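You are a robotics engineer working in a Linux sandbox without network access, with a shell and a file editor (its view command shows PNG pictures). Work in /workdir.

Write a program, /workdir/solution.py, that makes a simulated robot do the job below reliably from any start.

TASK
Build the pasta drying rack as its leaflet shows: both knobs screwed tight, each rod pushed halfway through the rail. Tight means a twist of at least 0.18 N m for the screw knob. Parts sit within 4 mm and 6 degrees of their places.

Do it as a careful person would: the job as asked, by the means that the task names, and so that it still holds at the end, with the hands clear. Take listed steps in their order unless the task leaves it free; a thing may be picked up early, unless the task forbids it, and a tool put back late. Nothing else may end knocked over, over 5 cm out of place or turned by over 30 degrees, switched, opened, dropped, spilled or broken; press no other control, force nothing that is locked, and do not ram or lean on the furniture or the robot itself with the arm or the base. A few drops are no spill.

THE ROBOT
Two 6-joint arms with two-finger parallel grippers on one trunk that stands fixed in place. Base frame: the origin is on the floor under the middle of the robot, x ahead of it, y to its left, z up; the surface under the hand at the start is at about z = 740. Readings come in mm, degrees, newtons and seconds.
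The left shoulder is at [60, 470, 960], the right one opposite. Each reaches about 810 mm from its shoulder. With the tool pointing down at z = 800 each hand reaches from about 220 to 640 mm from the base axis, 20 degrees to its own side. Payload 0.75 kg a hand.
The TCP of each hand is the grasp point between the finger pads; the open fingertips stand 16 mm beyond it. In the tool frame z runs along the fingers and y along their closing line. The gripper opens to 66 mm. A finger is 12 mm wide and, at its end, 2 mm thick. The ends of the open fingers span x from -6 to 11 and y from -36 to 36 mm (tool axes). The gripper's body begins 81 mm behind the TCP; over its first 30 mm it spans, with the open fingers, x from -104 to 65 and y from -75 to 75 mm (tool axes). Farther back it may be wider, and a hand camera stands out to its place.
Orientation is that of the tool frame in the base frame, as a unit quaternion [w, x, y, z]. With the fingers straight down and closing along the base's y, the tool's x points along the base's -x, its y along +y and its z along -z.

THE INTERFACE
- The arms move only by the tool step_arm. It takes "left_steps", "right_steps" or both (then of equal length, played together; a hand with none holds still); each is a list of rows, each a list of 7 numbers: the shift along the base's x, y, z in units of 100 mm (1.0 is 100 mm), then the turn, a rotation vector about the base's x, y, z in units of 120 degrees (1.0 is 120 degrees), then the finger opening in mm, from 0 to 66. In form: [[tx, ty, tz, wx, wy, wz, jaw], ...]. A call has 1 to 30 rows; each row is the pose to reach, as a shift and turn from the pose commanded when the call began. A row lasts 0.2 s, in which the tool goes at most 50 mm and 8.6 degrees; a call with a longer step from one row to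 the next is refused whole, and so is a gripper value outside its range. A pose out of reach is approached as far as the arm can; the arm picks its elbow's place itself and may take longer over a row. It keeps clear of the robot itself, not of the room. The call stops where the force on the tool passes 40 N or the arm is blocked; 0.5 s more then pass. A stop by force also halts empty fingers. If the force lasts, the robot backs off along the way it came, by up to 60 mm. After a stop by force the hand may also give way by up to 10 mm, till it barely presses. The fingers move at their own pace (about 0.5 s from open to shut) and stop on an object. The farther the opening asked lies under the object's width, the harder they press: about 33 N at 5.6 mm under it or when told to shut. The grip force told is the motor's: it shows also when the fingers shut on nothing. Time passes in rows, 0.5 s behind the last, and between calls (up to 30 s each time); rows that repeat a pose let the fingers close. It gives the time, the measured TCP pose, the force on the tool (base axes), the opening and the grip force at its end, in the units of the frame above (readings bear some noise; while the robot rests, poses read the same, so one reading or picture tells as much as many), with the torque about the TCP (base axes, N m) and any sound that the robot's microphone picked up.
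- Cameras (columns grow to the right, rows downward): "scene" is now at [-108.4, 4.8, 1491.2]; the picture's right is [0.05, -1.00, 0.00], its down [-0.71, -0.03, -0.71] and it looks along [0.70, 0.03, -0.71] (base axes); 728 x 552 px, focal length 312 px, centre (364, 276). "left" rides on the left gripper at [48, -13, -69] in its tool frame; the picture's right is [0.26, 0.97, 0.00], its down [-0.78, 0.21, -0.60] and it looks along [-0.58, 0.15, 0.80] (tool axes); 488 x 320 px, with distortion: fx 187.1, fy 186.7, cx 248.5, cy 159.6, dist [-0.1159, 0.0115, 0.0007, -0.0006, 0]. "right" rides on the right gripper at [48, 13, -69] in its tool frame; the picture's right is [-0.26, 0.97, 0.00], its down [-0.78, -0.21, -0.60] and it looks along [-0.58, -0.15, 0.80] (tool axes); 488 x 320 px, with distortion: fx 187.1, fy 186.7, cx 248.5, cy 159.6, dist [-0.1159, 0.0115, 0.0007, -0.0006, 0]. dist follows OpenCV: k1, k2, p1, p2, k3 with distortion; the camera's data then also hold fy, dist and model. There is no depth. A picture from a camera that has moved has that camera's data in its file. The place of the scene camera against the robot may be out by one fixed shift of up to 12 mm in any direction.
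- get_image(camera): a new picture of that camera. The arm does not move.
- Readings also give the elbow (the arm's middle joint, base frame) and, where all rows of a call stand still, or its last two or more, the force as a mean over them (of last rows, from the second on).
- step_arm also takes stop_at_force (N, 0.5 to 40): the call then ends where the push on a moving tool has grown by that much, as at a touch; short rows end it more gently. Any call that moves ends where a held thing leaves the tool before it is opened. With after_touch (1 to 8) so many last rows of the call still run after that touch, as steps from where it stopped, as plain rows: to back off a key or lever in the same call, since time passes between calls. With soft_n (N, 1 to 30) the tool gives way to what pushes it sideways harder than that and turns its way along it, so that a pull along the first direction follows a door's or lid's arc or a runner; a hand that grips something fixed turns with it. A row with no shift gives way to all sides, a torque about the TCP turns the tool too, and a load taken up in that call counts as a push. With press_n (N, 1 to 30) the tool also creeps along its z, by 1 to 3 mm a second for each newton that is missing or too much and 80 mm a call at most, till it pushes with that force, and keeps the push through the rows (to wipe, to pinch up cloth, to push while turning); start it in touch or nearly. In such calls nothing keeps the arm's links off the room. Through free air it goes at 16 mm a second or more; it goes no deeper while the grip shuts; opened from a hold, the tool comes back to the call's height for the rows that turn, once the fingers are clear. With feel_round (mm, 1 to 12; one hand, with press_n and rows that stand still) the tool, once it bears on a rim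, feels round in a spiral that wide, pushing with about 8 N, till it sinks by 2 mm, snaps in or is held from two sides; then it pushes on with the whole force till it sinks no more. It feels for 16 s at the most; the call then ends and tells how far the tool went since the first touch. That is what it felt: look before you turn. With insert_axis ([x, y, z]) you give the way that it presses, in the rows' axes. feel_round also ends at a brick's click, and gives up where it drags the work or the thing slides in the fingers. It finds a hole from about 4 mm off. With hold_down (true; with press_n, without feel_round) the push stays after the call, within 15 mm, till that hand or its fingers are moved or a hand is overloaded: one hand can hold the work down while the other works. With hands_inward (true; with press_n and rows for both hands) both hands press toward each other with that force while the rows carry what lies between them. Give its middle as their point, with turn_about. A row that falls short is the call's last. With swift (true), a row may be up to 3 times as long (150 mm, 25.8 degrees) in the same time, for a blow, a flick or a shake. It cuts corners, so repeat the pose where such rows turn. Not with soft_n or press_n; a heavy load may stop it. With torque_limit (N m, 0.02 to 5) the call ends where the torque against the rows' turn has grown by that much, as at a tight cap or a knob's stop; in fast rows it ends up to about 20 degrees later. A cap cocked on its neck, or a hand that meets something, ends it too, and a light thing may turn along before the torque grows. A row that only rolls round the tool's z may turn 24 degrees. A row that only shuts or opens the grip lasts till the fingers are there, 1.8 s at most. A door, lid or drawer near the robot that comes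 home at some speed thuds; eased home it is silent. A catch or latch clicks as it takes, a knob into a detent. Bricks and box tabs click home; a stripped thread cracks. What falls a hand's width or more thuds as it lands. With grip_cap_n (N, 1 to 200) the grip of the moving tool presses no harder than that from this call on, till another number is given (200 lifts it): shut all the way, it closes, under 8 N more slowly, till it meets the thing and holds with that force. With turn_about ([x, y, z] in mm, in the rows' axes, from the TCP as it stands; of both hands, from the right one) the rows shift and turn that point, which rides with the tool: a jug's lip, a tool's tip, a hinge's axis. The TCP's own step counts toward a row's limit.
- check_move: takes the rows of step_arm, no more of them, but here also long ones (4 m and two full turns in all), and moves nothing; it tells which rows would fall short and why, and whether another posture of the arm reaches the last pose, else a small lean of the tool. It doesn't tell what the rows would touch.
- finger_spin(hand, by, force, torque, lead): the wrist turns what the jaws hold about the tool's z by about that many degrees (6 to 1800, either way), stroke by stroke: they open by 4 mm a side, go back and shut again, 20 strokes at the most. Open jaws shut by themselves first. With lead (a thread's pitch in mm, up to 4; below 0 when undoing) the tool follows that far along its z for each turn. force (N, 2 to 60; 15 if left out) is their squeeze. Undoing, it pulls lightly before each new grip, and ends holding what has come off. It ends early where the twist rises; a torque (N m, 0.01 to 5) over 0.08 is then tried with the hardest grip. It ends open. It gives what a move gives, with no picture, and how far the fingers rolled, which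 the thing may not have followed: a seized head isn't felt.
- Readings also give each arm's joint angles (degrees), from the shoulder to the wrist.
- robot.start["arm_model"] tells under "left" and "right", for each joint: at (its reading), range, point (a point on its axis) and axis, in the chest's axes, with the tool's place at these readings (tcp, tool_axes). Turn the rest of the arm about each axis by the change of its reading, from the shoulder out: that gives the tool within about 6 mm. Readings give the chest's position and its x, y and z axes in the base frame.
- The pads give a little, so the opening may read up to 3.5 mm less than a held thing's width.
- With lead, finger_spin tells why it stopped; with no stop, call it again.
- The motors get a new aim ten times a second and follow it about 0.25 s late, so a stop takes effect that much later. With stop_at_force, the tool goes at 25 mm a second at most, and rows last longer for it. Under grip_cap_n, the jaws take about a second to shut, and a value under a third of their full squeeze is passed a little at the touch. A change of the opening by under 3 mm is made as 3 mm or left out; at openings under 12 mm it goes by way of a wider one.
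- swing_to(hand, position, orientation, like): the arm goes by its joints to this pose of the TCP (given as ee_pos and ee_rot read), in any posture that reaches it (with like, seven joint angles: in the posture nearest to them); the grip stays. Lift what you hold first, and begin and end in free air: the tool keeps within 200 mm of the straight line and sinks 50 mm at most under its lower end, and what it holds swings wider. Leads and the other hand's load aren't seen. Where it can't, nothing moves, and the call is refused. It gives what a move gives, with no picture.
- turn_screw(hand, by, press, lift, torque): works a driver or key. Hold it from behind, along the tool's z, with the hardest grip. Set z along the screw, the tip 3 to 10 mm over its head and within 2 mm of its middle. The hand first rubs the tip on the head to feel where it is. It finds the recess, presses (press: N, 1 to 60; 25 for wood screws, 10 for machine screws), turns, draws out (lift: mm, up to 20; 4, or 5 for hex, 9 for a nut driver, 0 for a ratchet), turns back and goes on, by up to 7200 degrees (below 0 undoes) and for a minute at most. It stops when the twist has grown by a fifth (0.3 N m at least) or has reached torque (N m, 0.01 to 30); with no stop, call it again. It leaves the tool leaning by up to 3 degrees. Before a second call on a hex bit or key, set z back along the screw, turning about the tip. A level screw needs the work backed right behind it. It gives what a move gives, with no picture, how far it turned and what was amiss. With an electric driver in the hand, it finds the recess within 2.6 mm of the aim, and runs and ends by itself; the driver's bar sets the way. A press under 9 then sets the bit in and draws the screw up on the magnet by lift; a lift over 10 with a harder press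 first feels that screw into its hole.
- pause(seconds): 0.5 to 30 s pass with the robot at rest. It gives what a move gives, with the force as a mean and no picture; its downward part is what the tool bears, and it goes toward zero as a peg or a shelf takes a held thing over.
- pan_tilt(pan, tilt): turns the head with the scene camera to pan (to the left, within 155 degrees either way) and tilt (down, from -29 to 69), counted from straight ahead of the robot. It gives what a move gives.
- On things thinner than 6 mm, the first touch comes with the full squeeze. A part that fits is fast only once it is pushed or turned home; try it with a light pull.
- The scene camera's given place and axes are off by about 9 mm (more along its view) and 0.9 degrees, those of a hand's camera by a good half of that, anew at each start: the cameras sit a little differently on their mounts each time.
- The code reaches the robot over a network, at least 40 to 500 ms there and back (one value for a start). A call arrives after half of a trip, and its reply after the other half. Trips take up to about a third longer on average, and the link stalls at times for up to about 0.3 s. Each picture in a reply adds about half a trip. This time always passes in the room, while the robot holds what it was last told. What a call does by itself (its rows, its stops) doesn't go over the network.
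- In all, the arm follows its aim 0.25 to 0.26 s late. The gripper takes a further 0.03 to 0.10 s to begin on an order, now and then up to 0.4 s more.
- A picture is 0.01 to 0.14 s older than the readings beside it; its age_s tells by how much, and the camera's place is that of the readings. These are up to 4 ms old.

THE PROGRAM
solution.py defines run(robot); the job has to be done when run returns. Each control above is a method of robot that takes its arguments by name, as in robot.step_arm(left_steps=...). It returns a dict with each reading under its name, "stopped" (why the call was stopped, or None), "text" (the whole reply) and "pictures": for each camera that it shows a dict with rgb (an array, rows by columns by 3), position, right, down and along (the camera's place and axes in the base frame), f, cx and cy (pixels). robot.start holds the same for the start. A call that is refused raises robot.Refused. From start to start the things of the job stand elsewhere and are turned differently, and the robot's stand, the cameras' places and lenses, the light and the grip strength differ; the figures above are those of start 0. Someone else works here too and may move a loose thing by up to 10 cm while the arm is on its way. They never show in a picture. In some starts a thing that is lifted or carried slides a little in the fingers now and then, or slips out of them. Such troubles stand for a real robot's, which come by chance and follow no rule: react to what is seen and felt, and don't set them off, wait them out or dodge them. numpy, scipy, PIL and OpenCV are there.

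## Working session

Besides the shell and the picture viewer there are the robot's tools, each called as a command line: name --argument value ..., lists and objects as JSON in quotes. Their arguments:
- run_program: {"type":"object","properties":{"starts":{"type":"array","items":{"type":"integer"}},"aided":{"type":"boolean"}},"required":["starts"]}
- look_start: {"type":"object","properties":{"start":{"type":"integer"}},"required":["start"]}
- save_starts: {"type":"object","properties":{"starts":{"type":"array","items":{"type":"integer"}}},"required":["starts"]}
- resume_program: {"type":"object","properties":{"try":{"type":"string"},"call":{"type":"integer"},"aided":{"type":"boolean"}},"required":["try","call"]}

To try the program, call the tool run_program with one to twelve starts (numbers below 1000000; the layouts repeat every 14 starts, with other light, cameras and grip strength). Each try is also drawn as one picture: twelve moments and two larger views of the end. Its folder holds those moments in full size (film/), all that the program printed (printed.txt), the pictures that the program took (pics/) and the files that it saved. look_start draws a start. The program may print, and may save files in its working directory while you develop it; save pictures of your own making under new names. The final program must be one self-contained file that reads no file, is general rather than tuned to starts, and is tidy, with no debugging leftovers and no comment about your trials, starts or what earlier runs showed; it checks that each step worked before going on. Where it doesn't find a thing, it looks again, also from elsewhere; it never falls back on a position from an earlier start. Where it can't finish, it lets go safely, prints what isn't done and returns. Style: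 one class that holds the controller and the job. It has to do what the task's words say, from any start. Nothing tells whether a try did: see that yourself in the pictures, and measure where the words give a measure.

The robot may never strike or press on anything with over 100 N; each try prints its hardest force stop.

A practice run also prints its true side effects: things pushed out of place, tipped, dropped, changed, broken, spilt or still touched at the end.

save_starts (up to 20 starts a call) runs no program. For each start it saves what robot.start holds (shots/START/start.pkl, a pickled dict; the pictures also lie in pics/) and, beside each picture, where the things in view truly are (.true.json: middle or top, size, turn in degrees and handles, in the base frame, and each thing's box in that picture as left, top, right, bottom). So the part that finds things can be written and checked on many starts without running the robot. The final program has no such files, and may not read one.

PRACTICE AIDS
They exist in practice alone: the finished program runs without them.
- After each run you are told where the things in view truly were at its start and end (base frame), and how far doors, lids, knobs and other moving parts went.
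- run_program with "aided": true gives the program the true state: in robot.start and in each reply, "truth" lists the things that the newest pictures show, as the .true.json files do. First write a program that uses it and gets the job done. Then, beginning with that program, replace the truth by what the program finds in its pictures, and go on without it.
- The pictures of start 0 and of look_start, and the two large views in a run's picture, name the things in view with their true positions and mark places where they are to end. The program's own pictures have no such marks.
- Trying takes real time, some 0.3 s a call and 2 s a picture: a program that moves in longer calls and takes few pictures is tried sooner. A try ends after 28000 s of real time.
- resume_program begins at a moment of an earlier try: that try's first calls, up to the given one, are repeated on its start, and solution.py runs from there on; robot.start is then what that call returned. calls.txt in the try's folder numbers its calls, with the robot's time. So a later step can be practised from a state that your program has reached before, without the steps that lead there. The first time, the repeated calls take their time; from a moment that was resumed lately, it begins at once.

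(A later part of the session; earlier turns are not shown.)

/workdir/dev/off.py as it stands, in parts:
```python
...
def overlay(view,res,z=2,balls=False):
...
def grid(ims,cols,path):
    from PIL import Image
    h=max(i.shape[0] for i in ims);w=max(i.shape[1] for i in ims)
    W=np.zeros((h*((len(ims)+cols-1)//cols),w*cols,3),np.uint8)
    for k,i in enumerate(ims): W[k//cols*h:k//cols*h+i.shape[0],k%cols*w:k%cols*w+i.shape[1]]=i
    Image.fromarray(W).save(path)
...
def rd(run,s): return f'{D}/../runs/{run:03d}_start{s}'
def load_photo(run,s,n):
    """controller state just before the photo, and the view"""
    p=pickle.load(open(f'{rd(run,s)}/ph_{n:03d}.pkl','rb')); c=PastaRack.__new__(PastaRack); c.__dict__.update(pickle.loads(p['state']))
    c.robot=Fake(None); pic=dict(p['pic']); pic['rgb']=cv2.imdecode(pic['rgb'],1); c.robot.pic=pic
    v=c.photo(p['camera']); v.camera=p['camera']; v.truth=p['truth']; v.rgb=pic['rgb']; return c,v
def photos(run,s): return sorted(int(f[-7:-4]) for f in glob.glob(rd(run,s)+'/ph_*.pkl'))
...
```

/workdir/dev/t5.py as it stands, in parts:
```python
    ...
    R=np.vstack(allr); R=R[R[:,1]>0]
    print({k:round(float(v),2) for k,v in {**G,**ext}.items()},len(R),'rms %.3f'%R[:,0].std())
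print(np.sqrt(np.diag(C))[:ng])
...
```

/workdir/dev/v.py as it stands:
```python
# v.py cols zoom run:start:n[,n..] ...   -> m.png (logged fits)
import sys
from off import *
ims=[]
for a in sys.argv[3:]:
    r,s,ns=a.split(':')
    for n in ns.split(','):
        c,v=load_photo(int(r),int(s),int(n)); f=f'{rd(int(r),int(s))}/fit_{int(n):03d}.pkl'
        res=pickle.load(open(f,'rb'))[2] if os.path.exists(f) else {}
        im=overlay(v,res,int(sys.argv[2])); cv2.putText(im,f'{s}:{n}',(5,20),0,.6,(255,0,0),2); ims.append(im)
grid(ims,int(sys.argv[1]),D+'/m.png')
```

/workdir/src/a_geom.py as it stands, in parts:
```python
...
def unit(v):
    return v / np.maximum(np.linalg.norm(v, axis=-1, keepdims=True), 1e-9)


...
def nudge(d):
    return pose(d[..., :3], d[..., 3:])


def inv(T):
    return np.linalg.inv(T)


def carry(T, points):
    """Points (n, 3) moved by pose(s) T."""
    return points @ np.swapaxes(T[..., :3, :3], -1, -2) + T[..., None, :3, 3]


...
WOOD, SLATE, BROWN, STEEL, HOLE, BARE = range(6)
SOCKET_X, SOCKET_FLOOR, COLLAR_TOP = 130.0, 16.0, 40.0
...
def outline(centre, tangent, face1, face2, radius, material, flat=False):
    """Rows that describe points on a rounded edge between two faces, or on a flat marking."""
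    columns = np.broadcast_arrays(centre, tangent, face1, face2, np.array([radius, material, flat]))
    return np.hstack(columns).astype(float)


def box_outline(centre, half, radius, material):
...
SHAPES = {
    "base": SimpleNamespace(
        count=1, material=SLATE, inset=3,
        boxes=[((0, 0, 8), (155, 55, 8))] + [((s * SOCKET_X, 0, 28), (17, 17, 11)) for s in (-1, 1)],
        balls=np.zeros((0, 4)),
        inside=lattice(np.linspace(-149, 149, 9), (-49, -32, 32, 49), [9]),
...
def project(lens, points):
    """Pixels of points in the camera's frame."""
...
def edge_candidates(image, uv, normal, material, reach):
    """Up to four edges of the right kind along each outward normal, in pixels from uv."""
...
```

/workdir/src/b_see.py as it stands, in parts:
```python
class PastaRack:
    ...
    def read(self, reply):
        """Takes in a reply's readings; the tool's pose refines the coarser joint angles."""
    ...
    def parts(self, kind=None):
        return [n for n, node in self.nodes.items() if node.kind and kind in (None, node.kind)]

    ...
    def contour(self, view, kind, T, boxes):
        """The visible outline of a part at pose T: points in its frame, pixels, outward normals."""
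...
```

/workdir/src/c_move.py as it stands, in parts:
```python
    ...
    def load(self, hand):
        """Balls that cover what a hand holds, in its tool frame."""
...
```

View /workdir/dev/m.png

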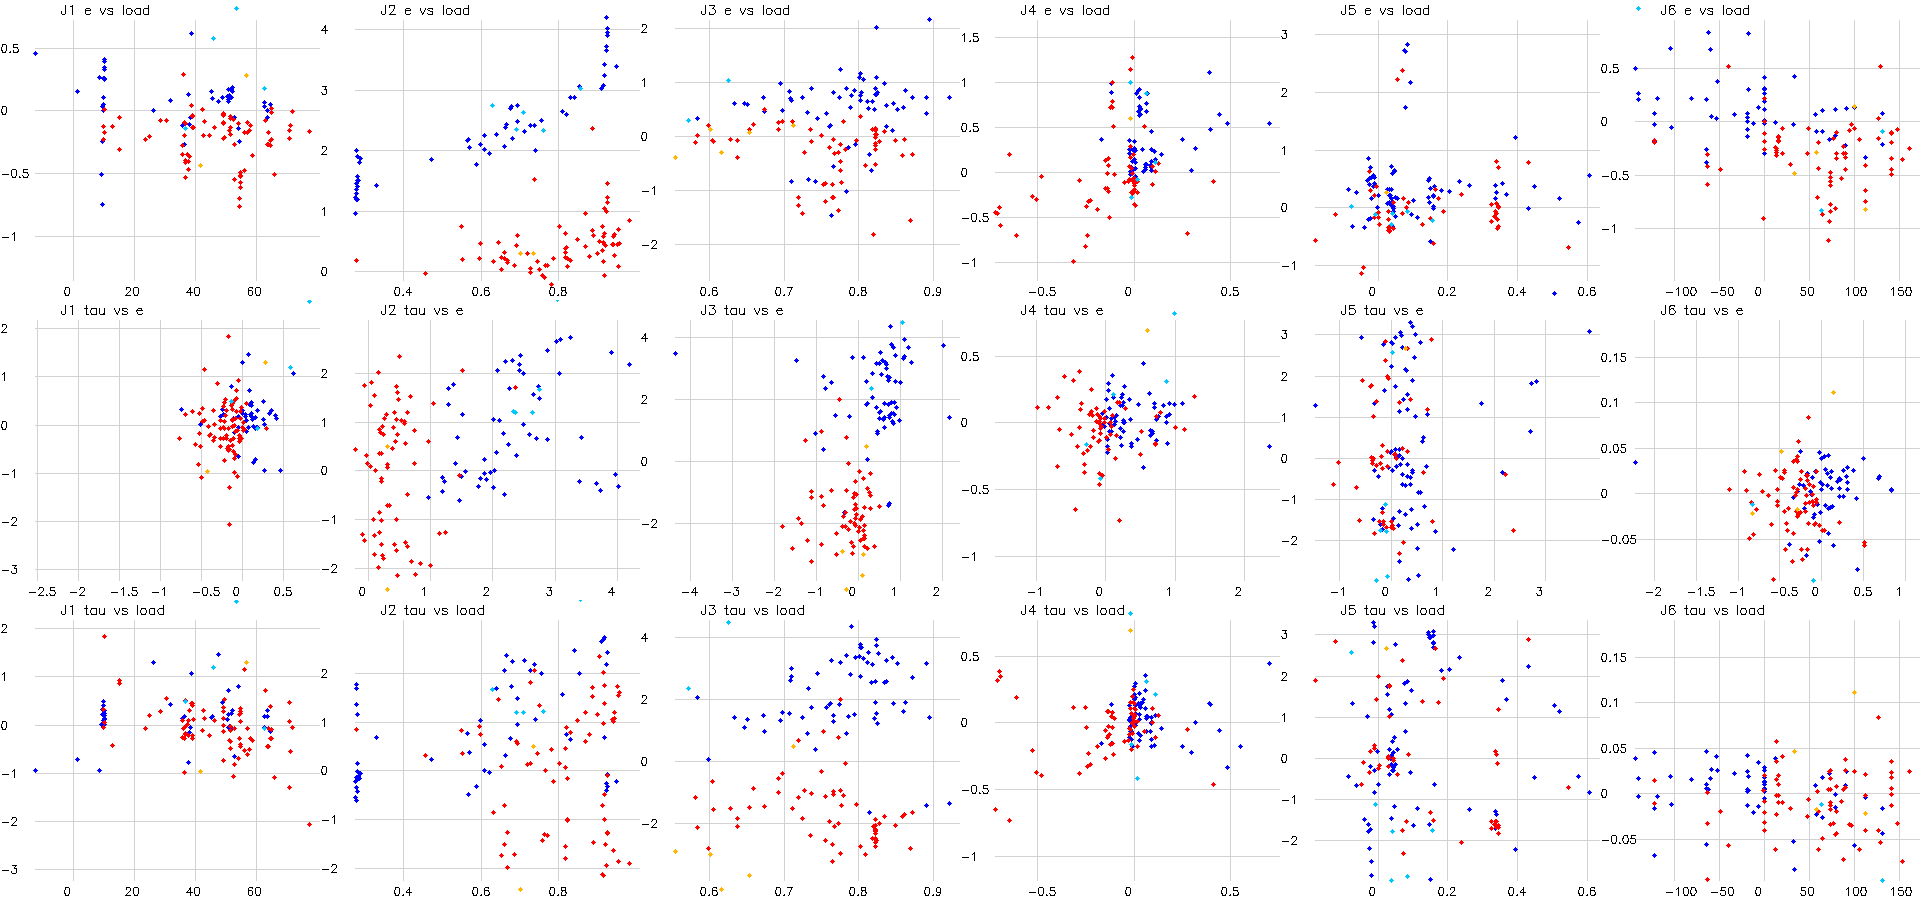

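```bash
cd /workdir/dev; cat off.py; python3 v.py 3 1 11:0:63,69,78,79,112,113 11:5:69 11:2:70 11:8:72
```

```text
# offline helpers
import pickle, json, glob, time, os
D=os.path.dirname(os.path.abspath(__file__))
exec(''.join(open(f).read() for f in sorted(glob.glob(D+'/../src/[a-z]_*.py'))))
np.set_printoptions(suppress=True,linewidth=220,precision=2)
class Fake:
    def __init__(s,start): s.start=start
    def get_image(s,camera): return {'pictures':{camera:s.pic}}
def start_of(s): return pickle.load(open(f'{D}/../shots/{s}/start.pkl','rb'))
KIND={'slate base':'base','square post':'post','drilled rail':'rail','screw knob':'knob','drying rod':'rod'}
def truth_parts(things):
    out=[]
    for t in things:
        k=KIND.get(t['name'])
        if not k: continue
        c=t['centre']; z={'rail':752,'rod':758}.get(k,740)
        out.append((k,pose([c[0],c[1],z],[0,0,t['yaw']+(90 if k=='rod' else 0)])))
    return out
def truth_of(s): return truth_parts(json.load(open(f'{D}/../shots/{s%14}/pics/000_scene.true.json'))['things'])
def overlay(view,res,z=2,balls=False):
    im=np.clip(view.image*200,0,255).astype(np.uint8); im=cv2.resize(im,None,fx=z,fy=z,interpolation=cv2.INTER_CUBIC)
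    for f in res.values():
        if not f.shown: continue
        for uv,g,b in zip(f.uv,f.good,getattr(f,'bad',~f.good)): cv2.circle(im,tuple(int(v) for v in (uv+.5)*z),1,((0,255,0) if getattr(f,'seen',1) else (0,200,255)) if g else (255,0,0) if b else (255,255,0),-1)
    if balls:
        P=carry(inv(view.T),view.balls[:,:3])
        for p,r in zip(P,view.balls[:,3]):
            if p[2]<=r*.5: continue
            u=unit(p); a=unit(np.cross(u,[0,1,0.01])); b=np.cross(u,a); d=np.linalg.norm(p)
            if d<=r: continue
            t=np.linspace(0,2*np.pi,40)[:,None]; c=u*np.sqrt(d*d-r*r)+r*(np.cos(t)*a+np.sin(t)*b)
            ok=c[:,2]>.3*np.linalg.norm(c,axis=1)
            if ok.sum()>2: cv2.polylines(im,[((project(view.lens,c[ok])+.5)*z).astype(np.int32)],False,(0,150,255),1)
    return im
def grid(ims,cols,path):
    from PIL import Image
    h=max(i.shape[0] for i in ims);w=max(i.shape[1] for i in ims)
    W=np.zeros((h*((len(ims)+cols-1)//cols),w*cols,3),np.uint8)
    for k,i in enumerate(ims): W[k//cols*h:k//cols*h+i.shape[0],k%cols*w:k%cols*w+i.shape[1]]=i
    Image.fromarray(W).save(path)
def world(s):
    c=PastaRack(Fake(start_of(s)))
    for h in HANDS: c.mount(h,c.robot.start['pictures'][h]); c.q[h]=HOME.copy()
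    cnt={}
    for k,T in truth_of(s):
        cnt[k]=cnt.get(k,0)+1; c.add(f'{k} {cnt[k]}',None,T,[.5]*6,k)
    c.place_rest()
    return c
def load_state(path):
    c=PastaRack.__new__(PastaRack); c.__dict__.update(pickle.load(open(path,'rb'))); return c
def rd(run,s): return f'{D}/../runs/{run:03d}_start{s}'
def load_photo(run,s,n):
    """controller state just before the photo, and the view"""
    p=pickle.load(open(f'{rd(run,s)}/ph_{n:03d}.pkl','rb')); c=PastaRack.__new__(PastaRack); c.__dict__.update(pickle.loads(p['state']))
    c.robot=Fake(None); pic=dict(p['pic']); pic['rgb']=cv2.imdecode(pic['rgb'],1); c.robot.pic=pic
    v=c.photo(p['camera']); v.camera=p['camera']; v.truth=p['truth']; v.rgb=pic['rgb']; return c,v
def photos(run,s): return sorted(int(f[-7:-4]) for f in glob.glob(rd(run,s)+'/ph_*.pkl'))
def scatter(series,title,w=320,h=300):
    im=np.full((h,w,3),255,np.uint8); xs=np.concatenate([s[0] for s in series]); ys=np.concatenate([s[1] for s in series])
    (x0,x1),(y0,y1)=np.percentile(xs,[0,100])+[-1e-6,1e-6],np.percentile(ys,[0.5,99.5])+[-1e-6,1e-6]
    fx=lambda x:int(35+(x-x0)/(x1-x0)*(w-45)); fy=lambda y:int(h-20-(y-y0)/(y1-y0)*(h-45))
    for lo,hi,ax in ((x0,x1,0),(y0,y1,1)):
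        st=min(s for s in (.01,.02,.05,.1,.2,.5,1,2,5,10,20,50,100,200,1e9) if (hi-lo)/s<7)
        for t in np.arange(np.ceil(lo/st)*st,hi,st):
            if ax: cv2.line(im,(35,fy(t)),(w,fy(t)),(210,)*3); cv2.putText(im,f'{t:.3g}' if abs(t)>1e-9 else '0',(0,fy(t)+4),0,.38,(0,0,0))
            else: cv2.line(im,(fx(t),20),(fx(t),h-20),(210,)*3); cv2.putText(im,f'{t:.3g}' if abs(t)>1e-9 else '0',(fx(t)-10,h-5),0,.38,(0,0,0))
    for x,y,c in series:
        for a,b in zip(x,y): cv2.circle(im,(fx(a),fy(b)),2,c,-1)
    cv2.putText(im,title,(60,14),0,.45,(0,0,0)); return im
```

View /workdir/dev/m.png

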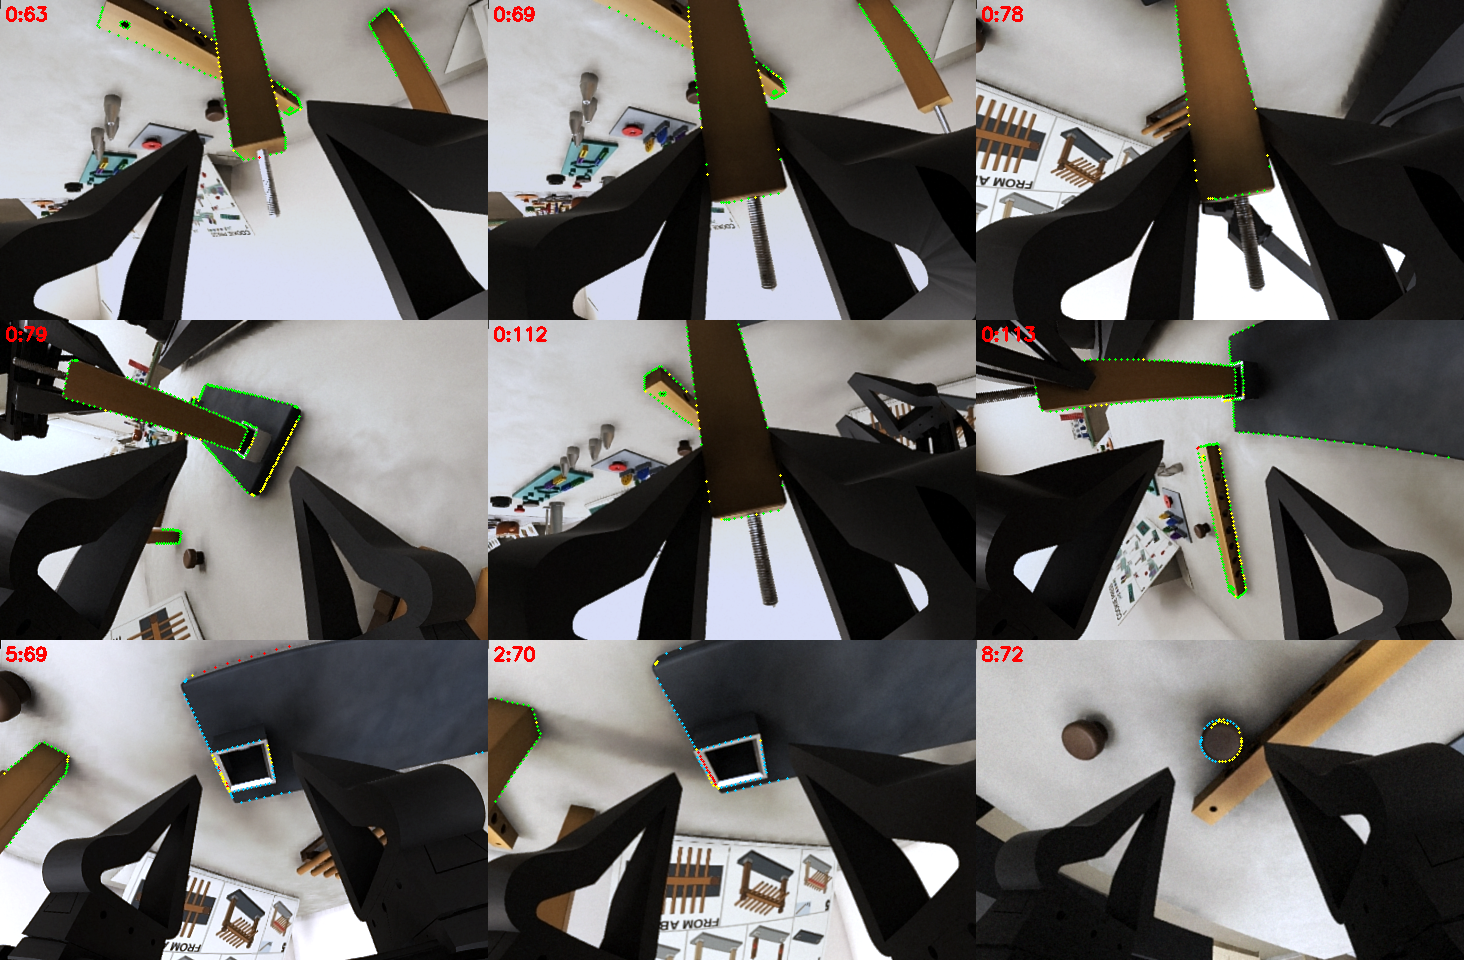

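```bash
cd /workdir/dev; grep search ../runs/011_start8/log.txt | cut -c1-250; cat > crop.py <<'EOF'
# crop.py cols zoom gamma run:start:n:x0:y0:x1:y1[:o] ...  -> m.png
import sys
from off import *
ims=[]; z=int(sys.argv[2]); g=float(sys.argv[3])
for a in sys.argv[4:]:
    a=a.split(':'); r,s,n,x0,y0,x1,y1=map(int,a[:7])
    c,v=load_photo(r,s,n); f=f'{rd(r,s)}/fit_{n:03d}.pkl'
    res=pickle.load(open(f,'rb'))[2] if len(a)>7 else {}
    v.image=np.maximum(v.image,0)**g
    im=overlay(v,res,z)[y0*z:y1*z,x0*z:x1*z].copy(); cv2.putText(im,f'{s}:{n}',(5,20),0,.6,(255,0,0),2); ims.append(im)
grid(ims,int(sys.argv[1]),D+'/m.png')
EOF
python3 crop.py 2 5 0.5 11:0:79:170:50:330:190:o 11:5:69:160:0:320:170:o 11:0:113:220:0:380:140:o 11:2:70:150:0:310:170
```

```text
 search base 1/1 in 1.9s [612.1  43.7 740.  -60.4]
 search rail 0/1 in 7.4s
 search post 2/2 in 6.9s [ 529.5 -189.2  740.   -33.4] [ 664.4 -236.2  740.    56.9]
 search rod 7/7 in 7.8s [422.6 289.2 758.  143.7] [442.3 315.6 758.  -36.3] [460.1 339.7 758.  -36.4] [478.7 364.4 758.  -36.2] [496.8 389.3 758.  -36.4] [516.  412.9 758.  143.7] [533.2 437.6 758.  -36.1]
 search knob 2/2 in 2.8s [405.9 -90.2 740.    6.3] [ 393.7    3.3  740.  -159.7]
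```

View /workdir/dev/m.png

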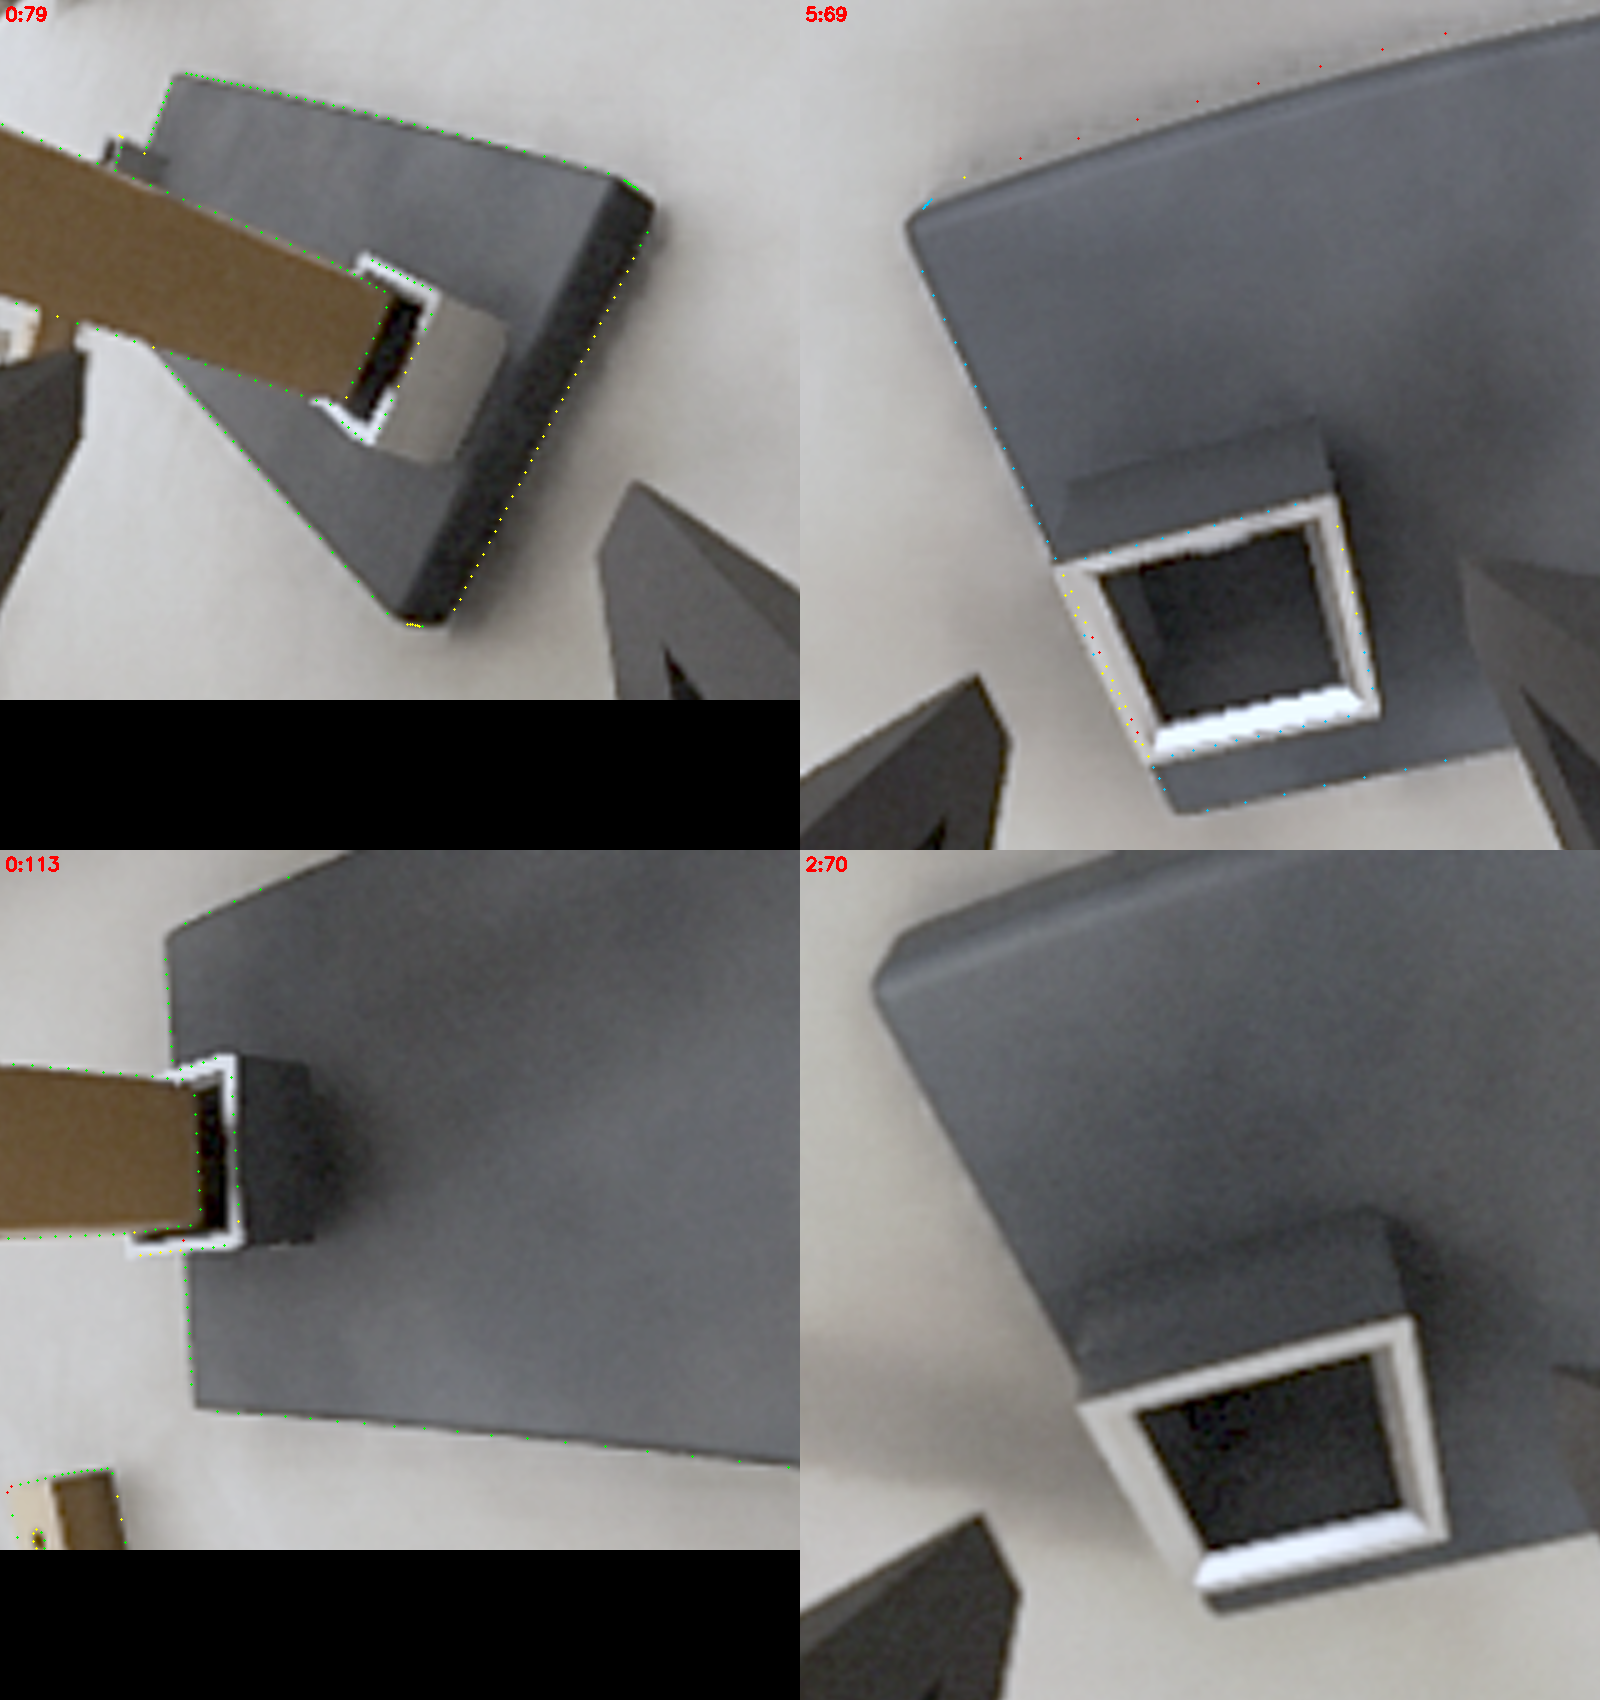

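```bash
cd /workdir/dev; cat > ba.py <<'EOF'
# bundle adjust of outline parameters
import sys
from off import *
def geometry(view,rows0,T):
    seen_from=inv(view.T)@T
    rows=np.vstack([rows0,rows0[rows0[:,14]==0]])
    centre,tangent,face1,face2=rows[:,:12].reshape(-1,4,3).transpose(1,0,2)
    sight=unit(inv(seen_from)[:3,3]-centre); out=unit(np.cross(tangent,sight)); out[len(rows0):]*=-1
    flat=rows[:,14]==1; out[flat]=face2[flat]
    return centre+rows[:,12:13]*out
def bundle(kind,make,theta,free,data,iters=6,fixed_pose=False,show=True):
    theta=dict(theta); data=[list(d) for d in data]
    for it in range(iters):
        SHAPES[kind].outline=make(**theta); m=len(free); A=np.zeros((m,m)); b=np.zeros(m); res=[]; tot=0
        reach=8 if it<2 else 4; cut=[6,4,2.5,1.5,1.2,1,1,1,1,1][it]
        for d in data:
            c,v,name,T,boxes=d
            pts,uv,normal,mat,wt=c.contour(v,kind,T,boxes)
            if len(pts)<30: continue
            allp=geometry(v,SHAPES[kind].outline,T); idx=np.linalg.norm(pts[:,None]-allp,axis=-1).argmin(1)
            S=inv(v.T)@T
            J=((project(v.lens,carry(S@nudge(.01*np.eye(6)),pts))-uv)*normal).sum(-1).T/.01
            Jt=np.transpose([((project(v.lens,carry(S,geometry(v,make(**{**theta,k:theta[k]+.01}),T)[idx]))-uv)*normal).sum(1)/.01 for k in free])
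            found,pol=edge_candidates(v.image,uv,normal,mat,reach); pick=np.abs(found).argmin(1)[:,None]
            off=np.take_along_axis(found,pick,1)[:,0]; K=np.c_[J,np.ones(len(J)),np.take_along_axis(pol,pick,1)]
            x=np.zeros(8); pr=np.diag([1/9]*3+[1]*3+[16,10])
            for k in range(5):
                w=np.clip(1-((off-K@x)/cut)**2,0,1)**2*wt/.3**2
                H=K.T@(w[:,None]*K)+pr; x=np.linalg.solve(H,K.T@(w*off))
            C=K.T@(w[:,None]*Jt); r=off-K@x
            A+=Jt.T@(w[:,None]*Jt)-C.T@np.linalg.solve(H,C); b+=Jt.T@(w*r)
            d[3]=T@nudge(x[:6]); res+=list(r[np.abs(r)<1]); tot+=len(r)
        step=np.linalg.solve(A+np.eye(m)*1,b)
        for k,s in zip(free,step): theta[k]+=s
        if show: print(it,len(res),tot,'rms %.3f'%np.std(res),' '.join(f'{k}={theta[k]:.2f}' for k in free),'sd',np.sqrt(np.diag(inv(A+np.eye(m)))))
    return theta,data
def gather(kind,runs,maxd=300,minn=50):
    data=[]
    for r,s in runs:
        for n in photos(r,s):
            f=f'{rd(r,s)}/fit_{n:03d}.pkl'
            if not os.path.exists(f): continue
            T,balls,res=pickle.load(open(f,'rb'))
            for name,fit in res.items():
                if name.startswith(kind) and fit.matched>=minn and fit.share>.5:
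                    c,v=load_photo(r,s,n)
                    if v.camera=='scene' or np.linalg.norm(carry(inv(T)@fit.T,fit.points),axis=1).min()>maxd: continue
                    v.T=T; v.tag=f'{r}:{s}:{n}'; data.append((c,v,name,fit.T,c.boxes([k for k in c.parts() if k!=name],1.5)))
    return data
EOF
cat > t23.py <<'EOF'
from ba import *
def make(L,W,z0,z1,r,ch,ct,sx):
    def collar(x):
        along=np.linspace(-13,13,9)[:,None]
        return np.vstack([outline([x,0,ct]+ch*n+along*np.cross(Z,n),np.cross(Z,n),Z,n,0,STEEL,True) for n in (X,Y,-X,-Y)])
    rows=box_outline(9.3*Z,(155,55,9.3),2,SLATE)
    # rebuild with the same sampling
    c=rows[:,:3]; t,f1,f2=rows[:,3:6],rows[:,6:9],rows[:,9:12]; n=f1+f2
    half=np.array([L,W,(z1-z0)/2]); along=((c-9.3*Z)*t)*(half-r-1.5)/(np.array([155,55,9.3])-3.5)
    rows[:,:3]=(z0+z1)/2*Z+n*(half-r)+along; rows[:,12]=r
    return np.vstack([rows,collar(sx),collar(-sx)])
data=gather('base',[(11,0),(11,5),(11,2),(11,8),(9,0),(9,5)]); print(len(data))
th=dict(L=155,W=55,z0=2,z1=18,r=2.5,ch=17.2,ct=39.3,sx=130)
th,data=bundle('base',make,th,['L','W','z0','r','ch','ct'],data,9)
th,data=bundle('base',make,th,['L','W','z0','r','ch','ct','z1'][:6],data,0)
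ims=[]
SHAPES['base'].outline=make(**th)
for c,v,name,T,boxes in data:
    if v.tag in('11:5:69','11:2:70','11:0:79','11:0:113'):
        f=c.fit(v,'base',T,np.eye(6),boxes); ims.append(overlay(v,{0:f},2)); print(v.tag,f.matched,f.shown,f.wrong)
grid(ims,2,'m.png')
EOF
time python3 t23.py
```

```text
Traceback (most recent call last):
  File "/workdir/dev/t23.py", line 12, in <module>
    data=gather('base',[(11,0),(11,5),(11,2),(11,8),(9,0),(9,5)]); print(len(data))
  File "/workdir/dev/ba.py", line 47, in gather
    if v.camera=='scene' or np.linalg.norm(carry(inv(T)@fit.T,fit.points),axis=1).min()>maxd: continue
                                                              ^^^^^^^^^^
AttributeError: 'types.SimpleNamespace' object has no attribute 'points'

real	0m1.641s
user	0m2.890s
sys	0m0.264s
```

```bash
cd /workdir/dev; sed -i 's/np.linalg.norm(carry(inv(T)@fit.T,fit.points),axis=1).min()>maxd/np.linalg.norm(carry(inv(T)@fit.T,SHAPES[kind].inside),axis=1).min()>maxd/' ba.py; time python3 t23.py
```

```text
74
0 9058 11699 rms 0.267 L=154.62 W=54.24 z0=1.39 r=0.77 ch=17.89 ct=39.78 sd [0.06 0.06 0.12 0.13 0.03 0.07]
1 9262 11769 rms 0.258 L=154.72 W=54.40 z0=1.05 r=0.61 ch=17.75 ct=39.91 sd [0.06 0.06 0.12 0.13 0.03 0.07]
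2 9354 11783 rms 0.230 L=154.82 W=54.59 z0=1.39 r=0.98 ch=17.74 ct=39.93 sd [0.06 0.06 0.12 0.14 0.03 0.07]
3 9328 11786 rms 0.199 L=154.93 W=54.74 z0=1.66 r=1.55 ch=17.68 ct=39.85 sd [0.06 0.06 0.13 0.15 0.03 0.07]
4 9261 11787 rms 0.179 L=155.02 W=54.86 z0=1.77 r=2.11 ch=17.65 ct=39.76 sd [0.06 0.07 0.13 0.15 0.03 0.07]
5 9263 11785 rms 0.173 L=154.95 W=54.83 z0=1.88 r=2.26 ch=17.61 ct=39.77 sd [0.06 0.07 0.13 0.15 0.03 0.07]
6 9222 11777 rms 0.164 L=154.97 W=54.85 z0=1.87 r=2.38 ch=17.60 ct=39.74 sd [0.06 0.07 0.13 0.15 0.03 0.07]
7 9219 11781 rms 0.164 L=154.97 W=54.85 z0=1.87 r=2.46 ch=17.60 ct=39.72 sd [0.06 0.07 0.13 0.15 0.03 0.07]
8 9210 11783 rms 0.163 L=154.96 W=54.85 z0=1.88 r=2.48 ch=17.59 ct=39.72 sd [0.06 0.07 0.13 0.15 0.03 0.07]
11:0:79 105 162 0.030864197530864196
11:0:113 69 75 0.013333333333333334
11:5:69 61 97 0.12371134020618557
11:2:70 65 87 0.14942528735632185
real	0m11.294s
user	0m13.106s
sys	0m0.363s
```

View /workdir/dev/m.png

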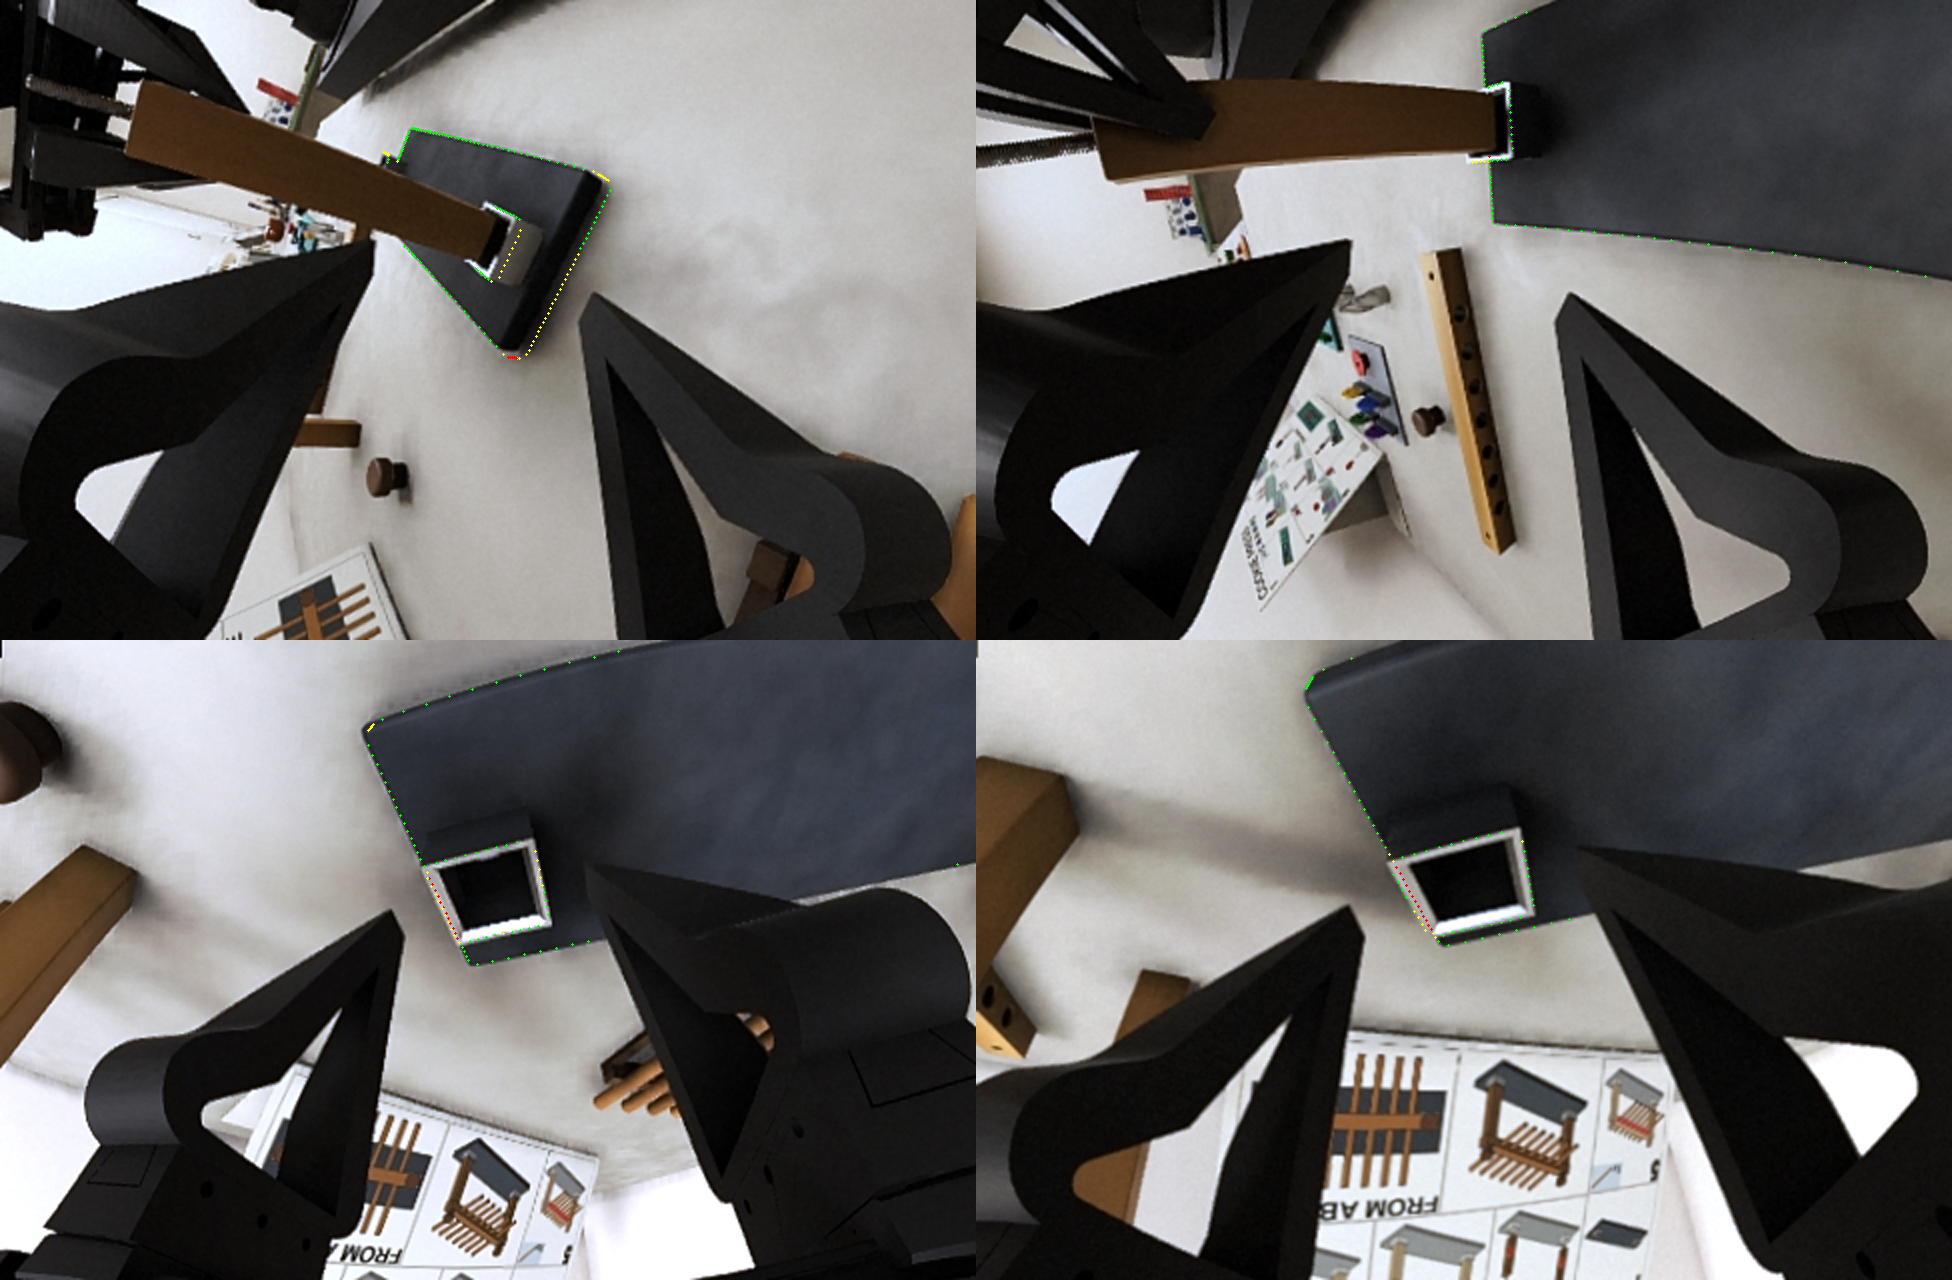

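```bash
cd /workdir; cat > dev/ed.py <<'EOF'
def sub(f,a,b):
    f='/workdir/src/'+[x for x in __import__('os').listdir('/workdir/src') if x.startswith(f)][0]
    s=open(f).read(); assert s.count(a)==1,(f,a,s.count(a)); open(f,'w').write(s.replace(a,b))
EOF
cd dev; python3 - <<'EOF'
from ed import sub
sub('a','''count=1, material=SLATE, inset=3,
        boxes=[((0, 0, 8), (155, 55, 8))] + [((s * SOCKET_X, 0, 28), (17, 17, 11)) for s in (-1, 1)],''','''count=1, material=SLATE, inset=1,
        boxes=[((0, 0, 10), (155, 55, 8))] + [((s * SOCKET_X, 0, 29), (17.8, 17.8, 11)) for s in (-1, 1)],''')
sub('a','box_outline(9.3 * Z, (155, 55, 9.3), 5.5, SLATE)','box_outline(10 * Z, (155, 55, 8), 2.5, SLATE)')
sub('a','[x, 0, 39.3] + 17.2 * n','[x, 0, 39.8] + 17.6 * n')
sub('a','130.0, 16.0, 40.0','130.0, 18.0, 40.0')
EOF
cat rep.py; python3 rep.py 1 11:8 | cut -c1-220; python3 - <<'EOF'
from off import *
print(photos(11,8))
EOF
python3 v.py 3 1 11:8:$(python3 -c "
from off import *
print(','.join(map(str,[n for n in photos(11,8)[:8]][1:])))")
```

```text
# rep.py run:start ... : offline replay of the survey's pictures
import sys
from off import *
class Rep(PastaRack):
    def __init__(s,run,st,verbose):
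        s.L=[pickle.load(open(f'{rd(run,st)}/ph_{n:03d}.pkl','rb'))|{'n':n} for n in photos(run,st)]; s.k=0; s.verbose=verbose; s.log=[]
        super().__init__(Fake(pickle.loads(s.L[0]['state'])['reply']))
    def photo(s,camera):
        p=s.L[s.k]; s.k+=1; s.read(pickle.loads(p['state'])['reply']); pic=dict(p['pic']); pic['rgb']=cv2.imdecode(pic['rgb'],1); s.robot.pic=pic
        v=super().photo(p['camera']); v.n=p['n']; v.camera=p['camera']; return v
    def track(s,view,names):
        T0=view.T; r=super().track(view,names); s.log.append((view,r,{n:s.where(n) for n in r}))
        if s.verbose and names: print(f' #{view.n} {view.camera[0]}',twist(inv(T0)@view.T).round(1),' '.join(f"{n[:2]+n[-1]}:{x.matched}/{x.shown}w{100*x.wrong:.0f}s{x.surprise:.0f}{'' if x.seen else '!'}" for n,x in r.items() if x.shown and (s.verbose>1 or n[:3]!='rod')))
        return r
    def tour(s,hand,p,w,d,stops,vis):
        out=[]
        while len(out)<stops and s.k<len(s.L) and s.L[s.k]['camera']==hand: out.append(s.look(hand))
        return out
    def go_home(s,h): pass
def errors(c,st):
    tr=truth_of(st); A=[];B=[];N=[];Y=[]
    for n in c.parts():
        k=c.nodes[n].kind; T=c.where(n); U=min((t for kk,t in tr if kk==k),key=lambda t:np.linalg.norm(t[:2,3]-T[:2,3]-(c.where('base 1')[:2,3]-tr[0][1][:2,3])))
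        A.append(complex(*T[:2,3])); B.append(complex(*U[:2,3])); N.append(n)
    A=np.array(A);B=np.array(B); r=np.sum((B-B.mean())*np.conj(A-A.mean())); r/=abs(r); e=np.abs((A-A.mean())*r-(B-B.mean()))
    return f'{len(N)} parts, shift {np.round(A.mean()-B.mean(),1)} rot {np.angle(r,deg=True):.1f} err '+' '.join(f'{n[:2]}{x:.1f}' for n,x in zip(N,e))
if __name__=='__main__':
    for a in sys.argv[2:]:
        run,st=map(int,a.split(':')); c=Rep(run,st,int(sys.argv[1])); t=time.time(); c.survey(); print(a,f'{time.time()-t:.0f}s',errors(c,st))
        for h in HANDS: print('    ',h,c.errors[h].value[:6].round(1),twist(c.nodes[h+' stand'].T)[:3].round(0)-SHOULDER[h])
        pickle.dump(c.log,open(f'{D}/rep_{run}_{st}.pkl','wb'))
 #9 l [-4.1  5.7  0.8 -2.6 -3.  -0.4] ba1:198/220w0s1
 #11 l [-1.9 -1.5  6.6 -0.9 -0.  -0.7] ba1:183/222w0s1
 #15 r [10.1  4.9 -8.1  1.4 -3.1  3.4] ba1:196/220w0s2
 #17 r [ 1.5  1.6 -0.3 -0.1 -0.3  0.4] ba1:202/221w0s1
 #19 s [ 0.  -0.   0.2 -0.   0.  -0. ] ba1:202/220w0s1
 #21 l [ 1.3 -2.  -2.8 -0.  -0.1  0.3] ba1:170/214w0s1 po2:61/73w0s1 kn1:55/63w0s1 kn2:48/59w0s0
 #23 l [ 0.1 -0.1 -0.1  0.   0.   0.1] ba1:194/217w0s1 po2:90/102w1s1 kn1:48/59w0s1 kn2:38/50w0s0
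 #25 l [ 0.4 -0.4  0.7  0.1  0.3  0.1] ba1:178/220w0s2 po2:78/93w0s0
 #28 r [ 5.4  5.6  0.2 -0.1 -0.2 -0.2] ba1:160/192w1s2 po1:89/107w0s1 po2:11/11w0s1
 #30 r [ 0.8 -1.2 -2.3  0.  -0.   0.3] ba1:149/196w1s1
 #32 r [-1.8  1.3  0.4  0.1  0.4  0.2] ba1:170/196w1s1
11:8 15s 12 parts, shift (3.7+1.9j) rot 0.3 err ba1.2 po1.2 po1.6 ro0.5 ro3.0 ro0.7 ro1.0 ro2.1 ro0.8 ro0.3 kn1.8 kn1.4
     left [ 1.5  0.3 -0.3 -3.7 -2.1 -1.1] [-1.  0. -1.]
     right [-0.7 -0.1  0.3  1.4  0.3  4.3] [3. 1. 2.]
[6, 7, 9, 11, 13, 15, 17, 19, 21, 23, 25, 28, 30, 32, 35, 37, 43, 45, 51, 54, 56, 63, 66, 72]
```

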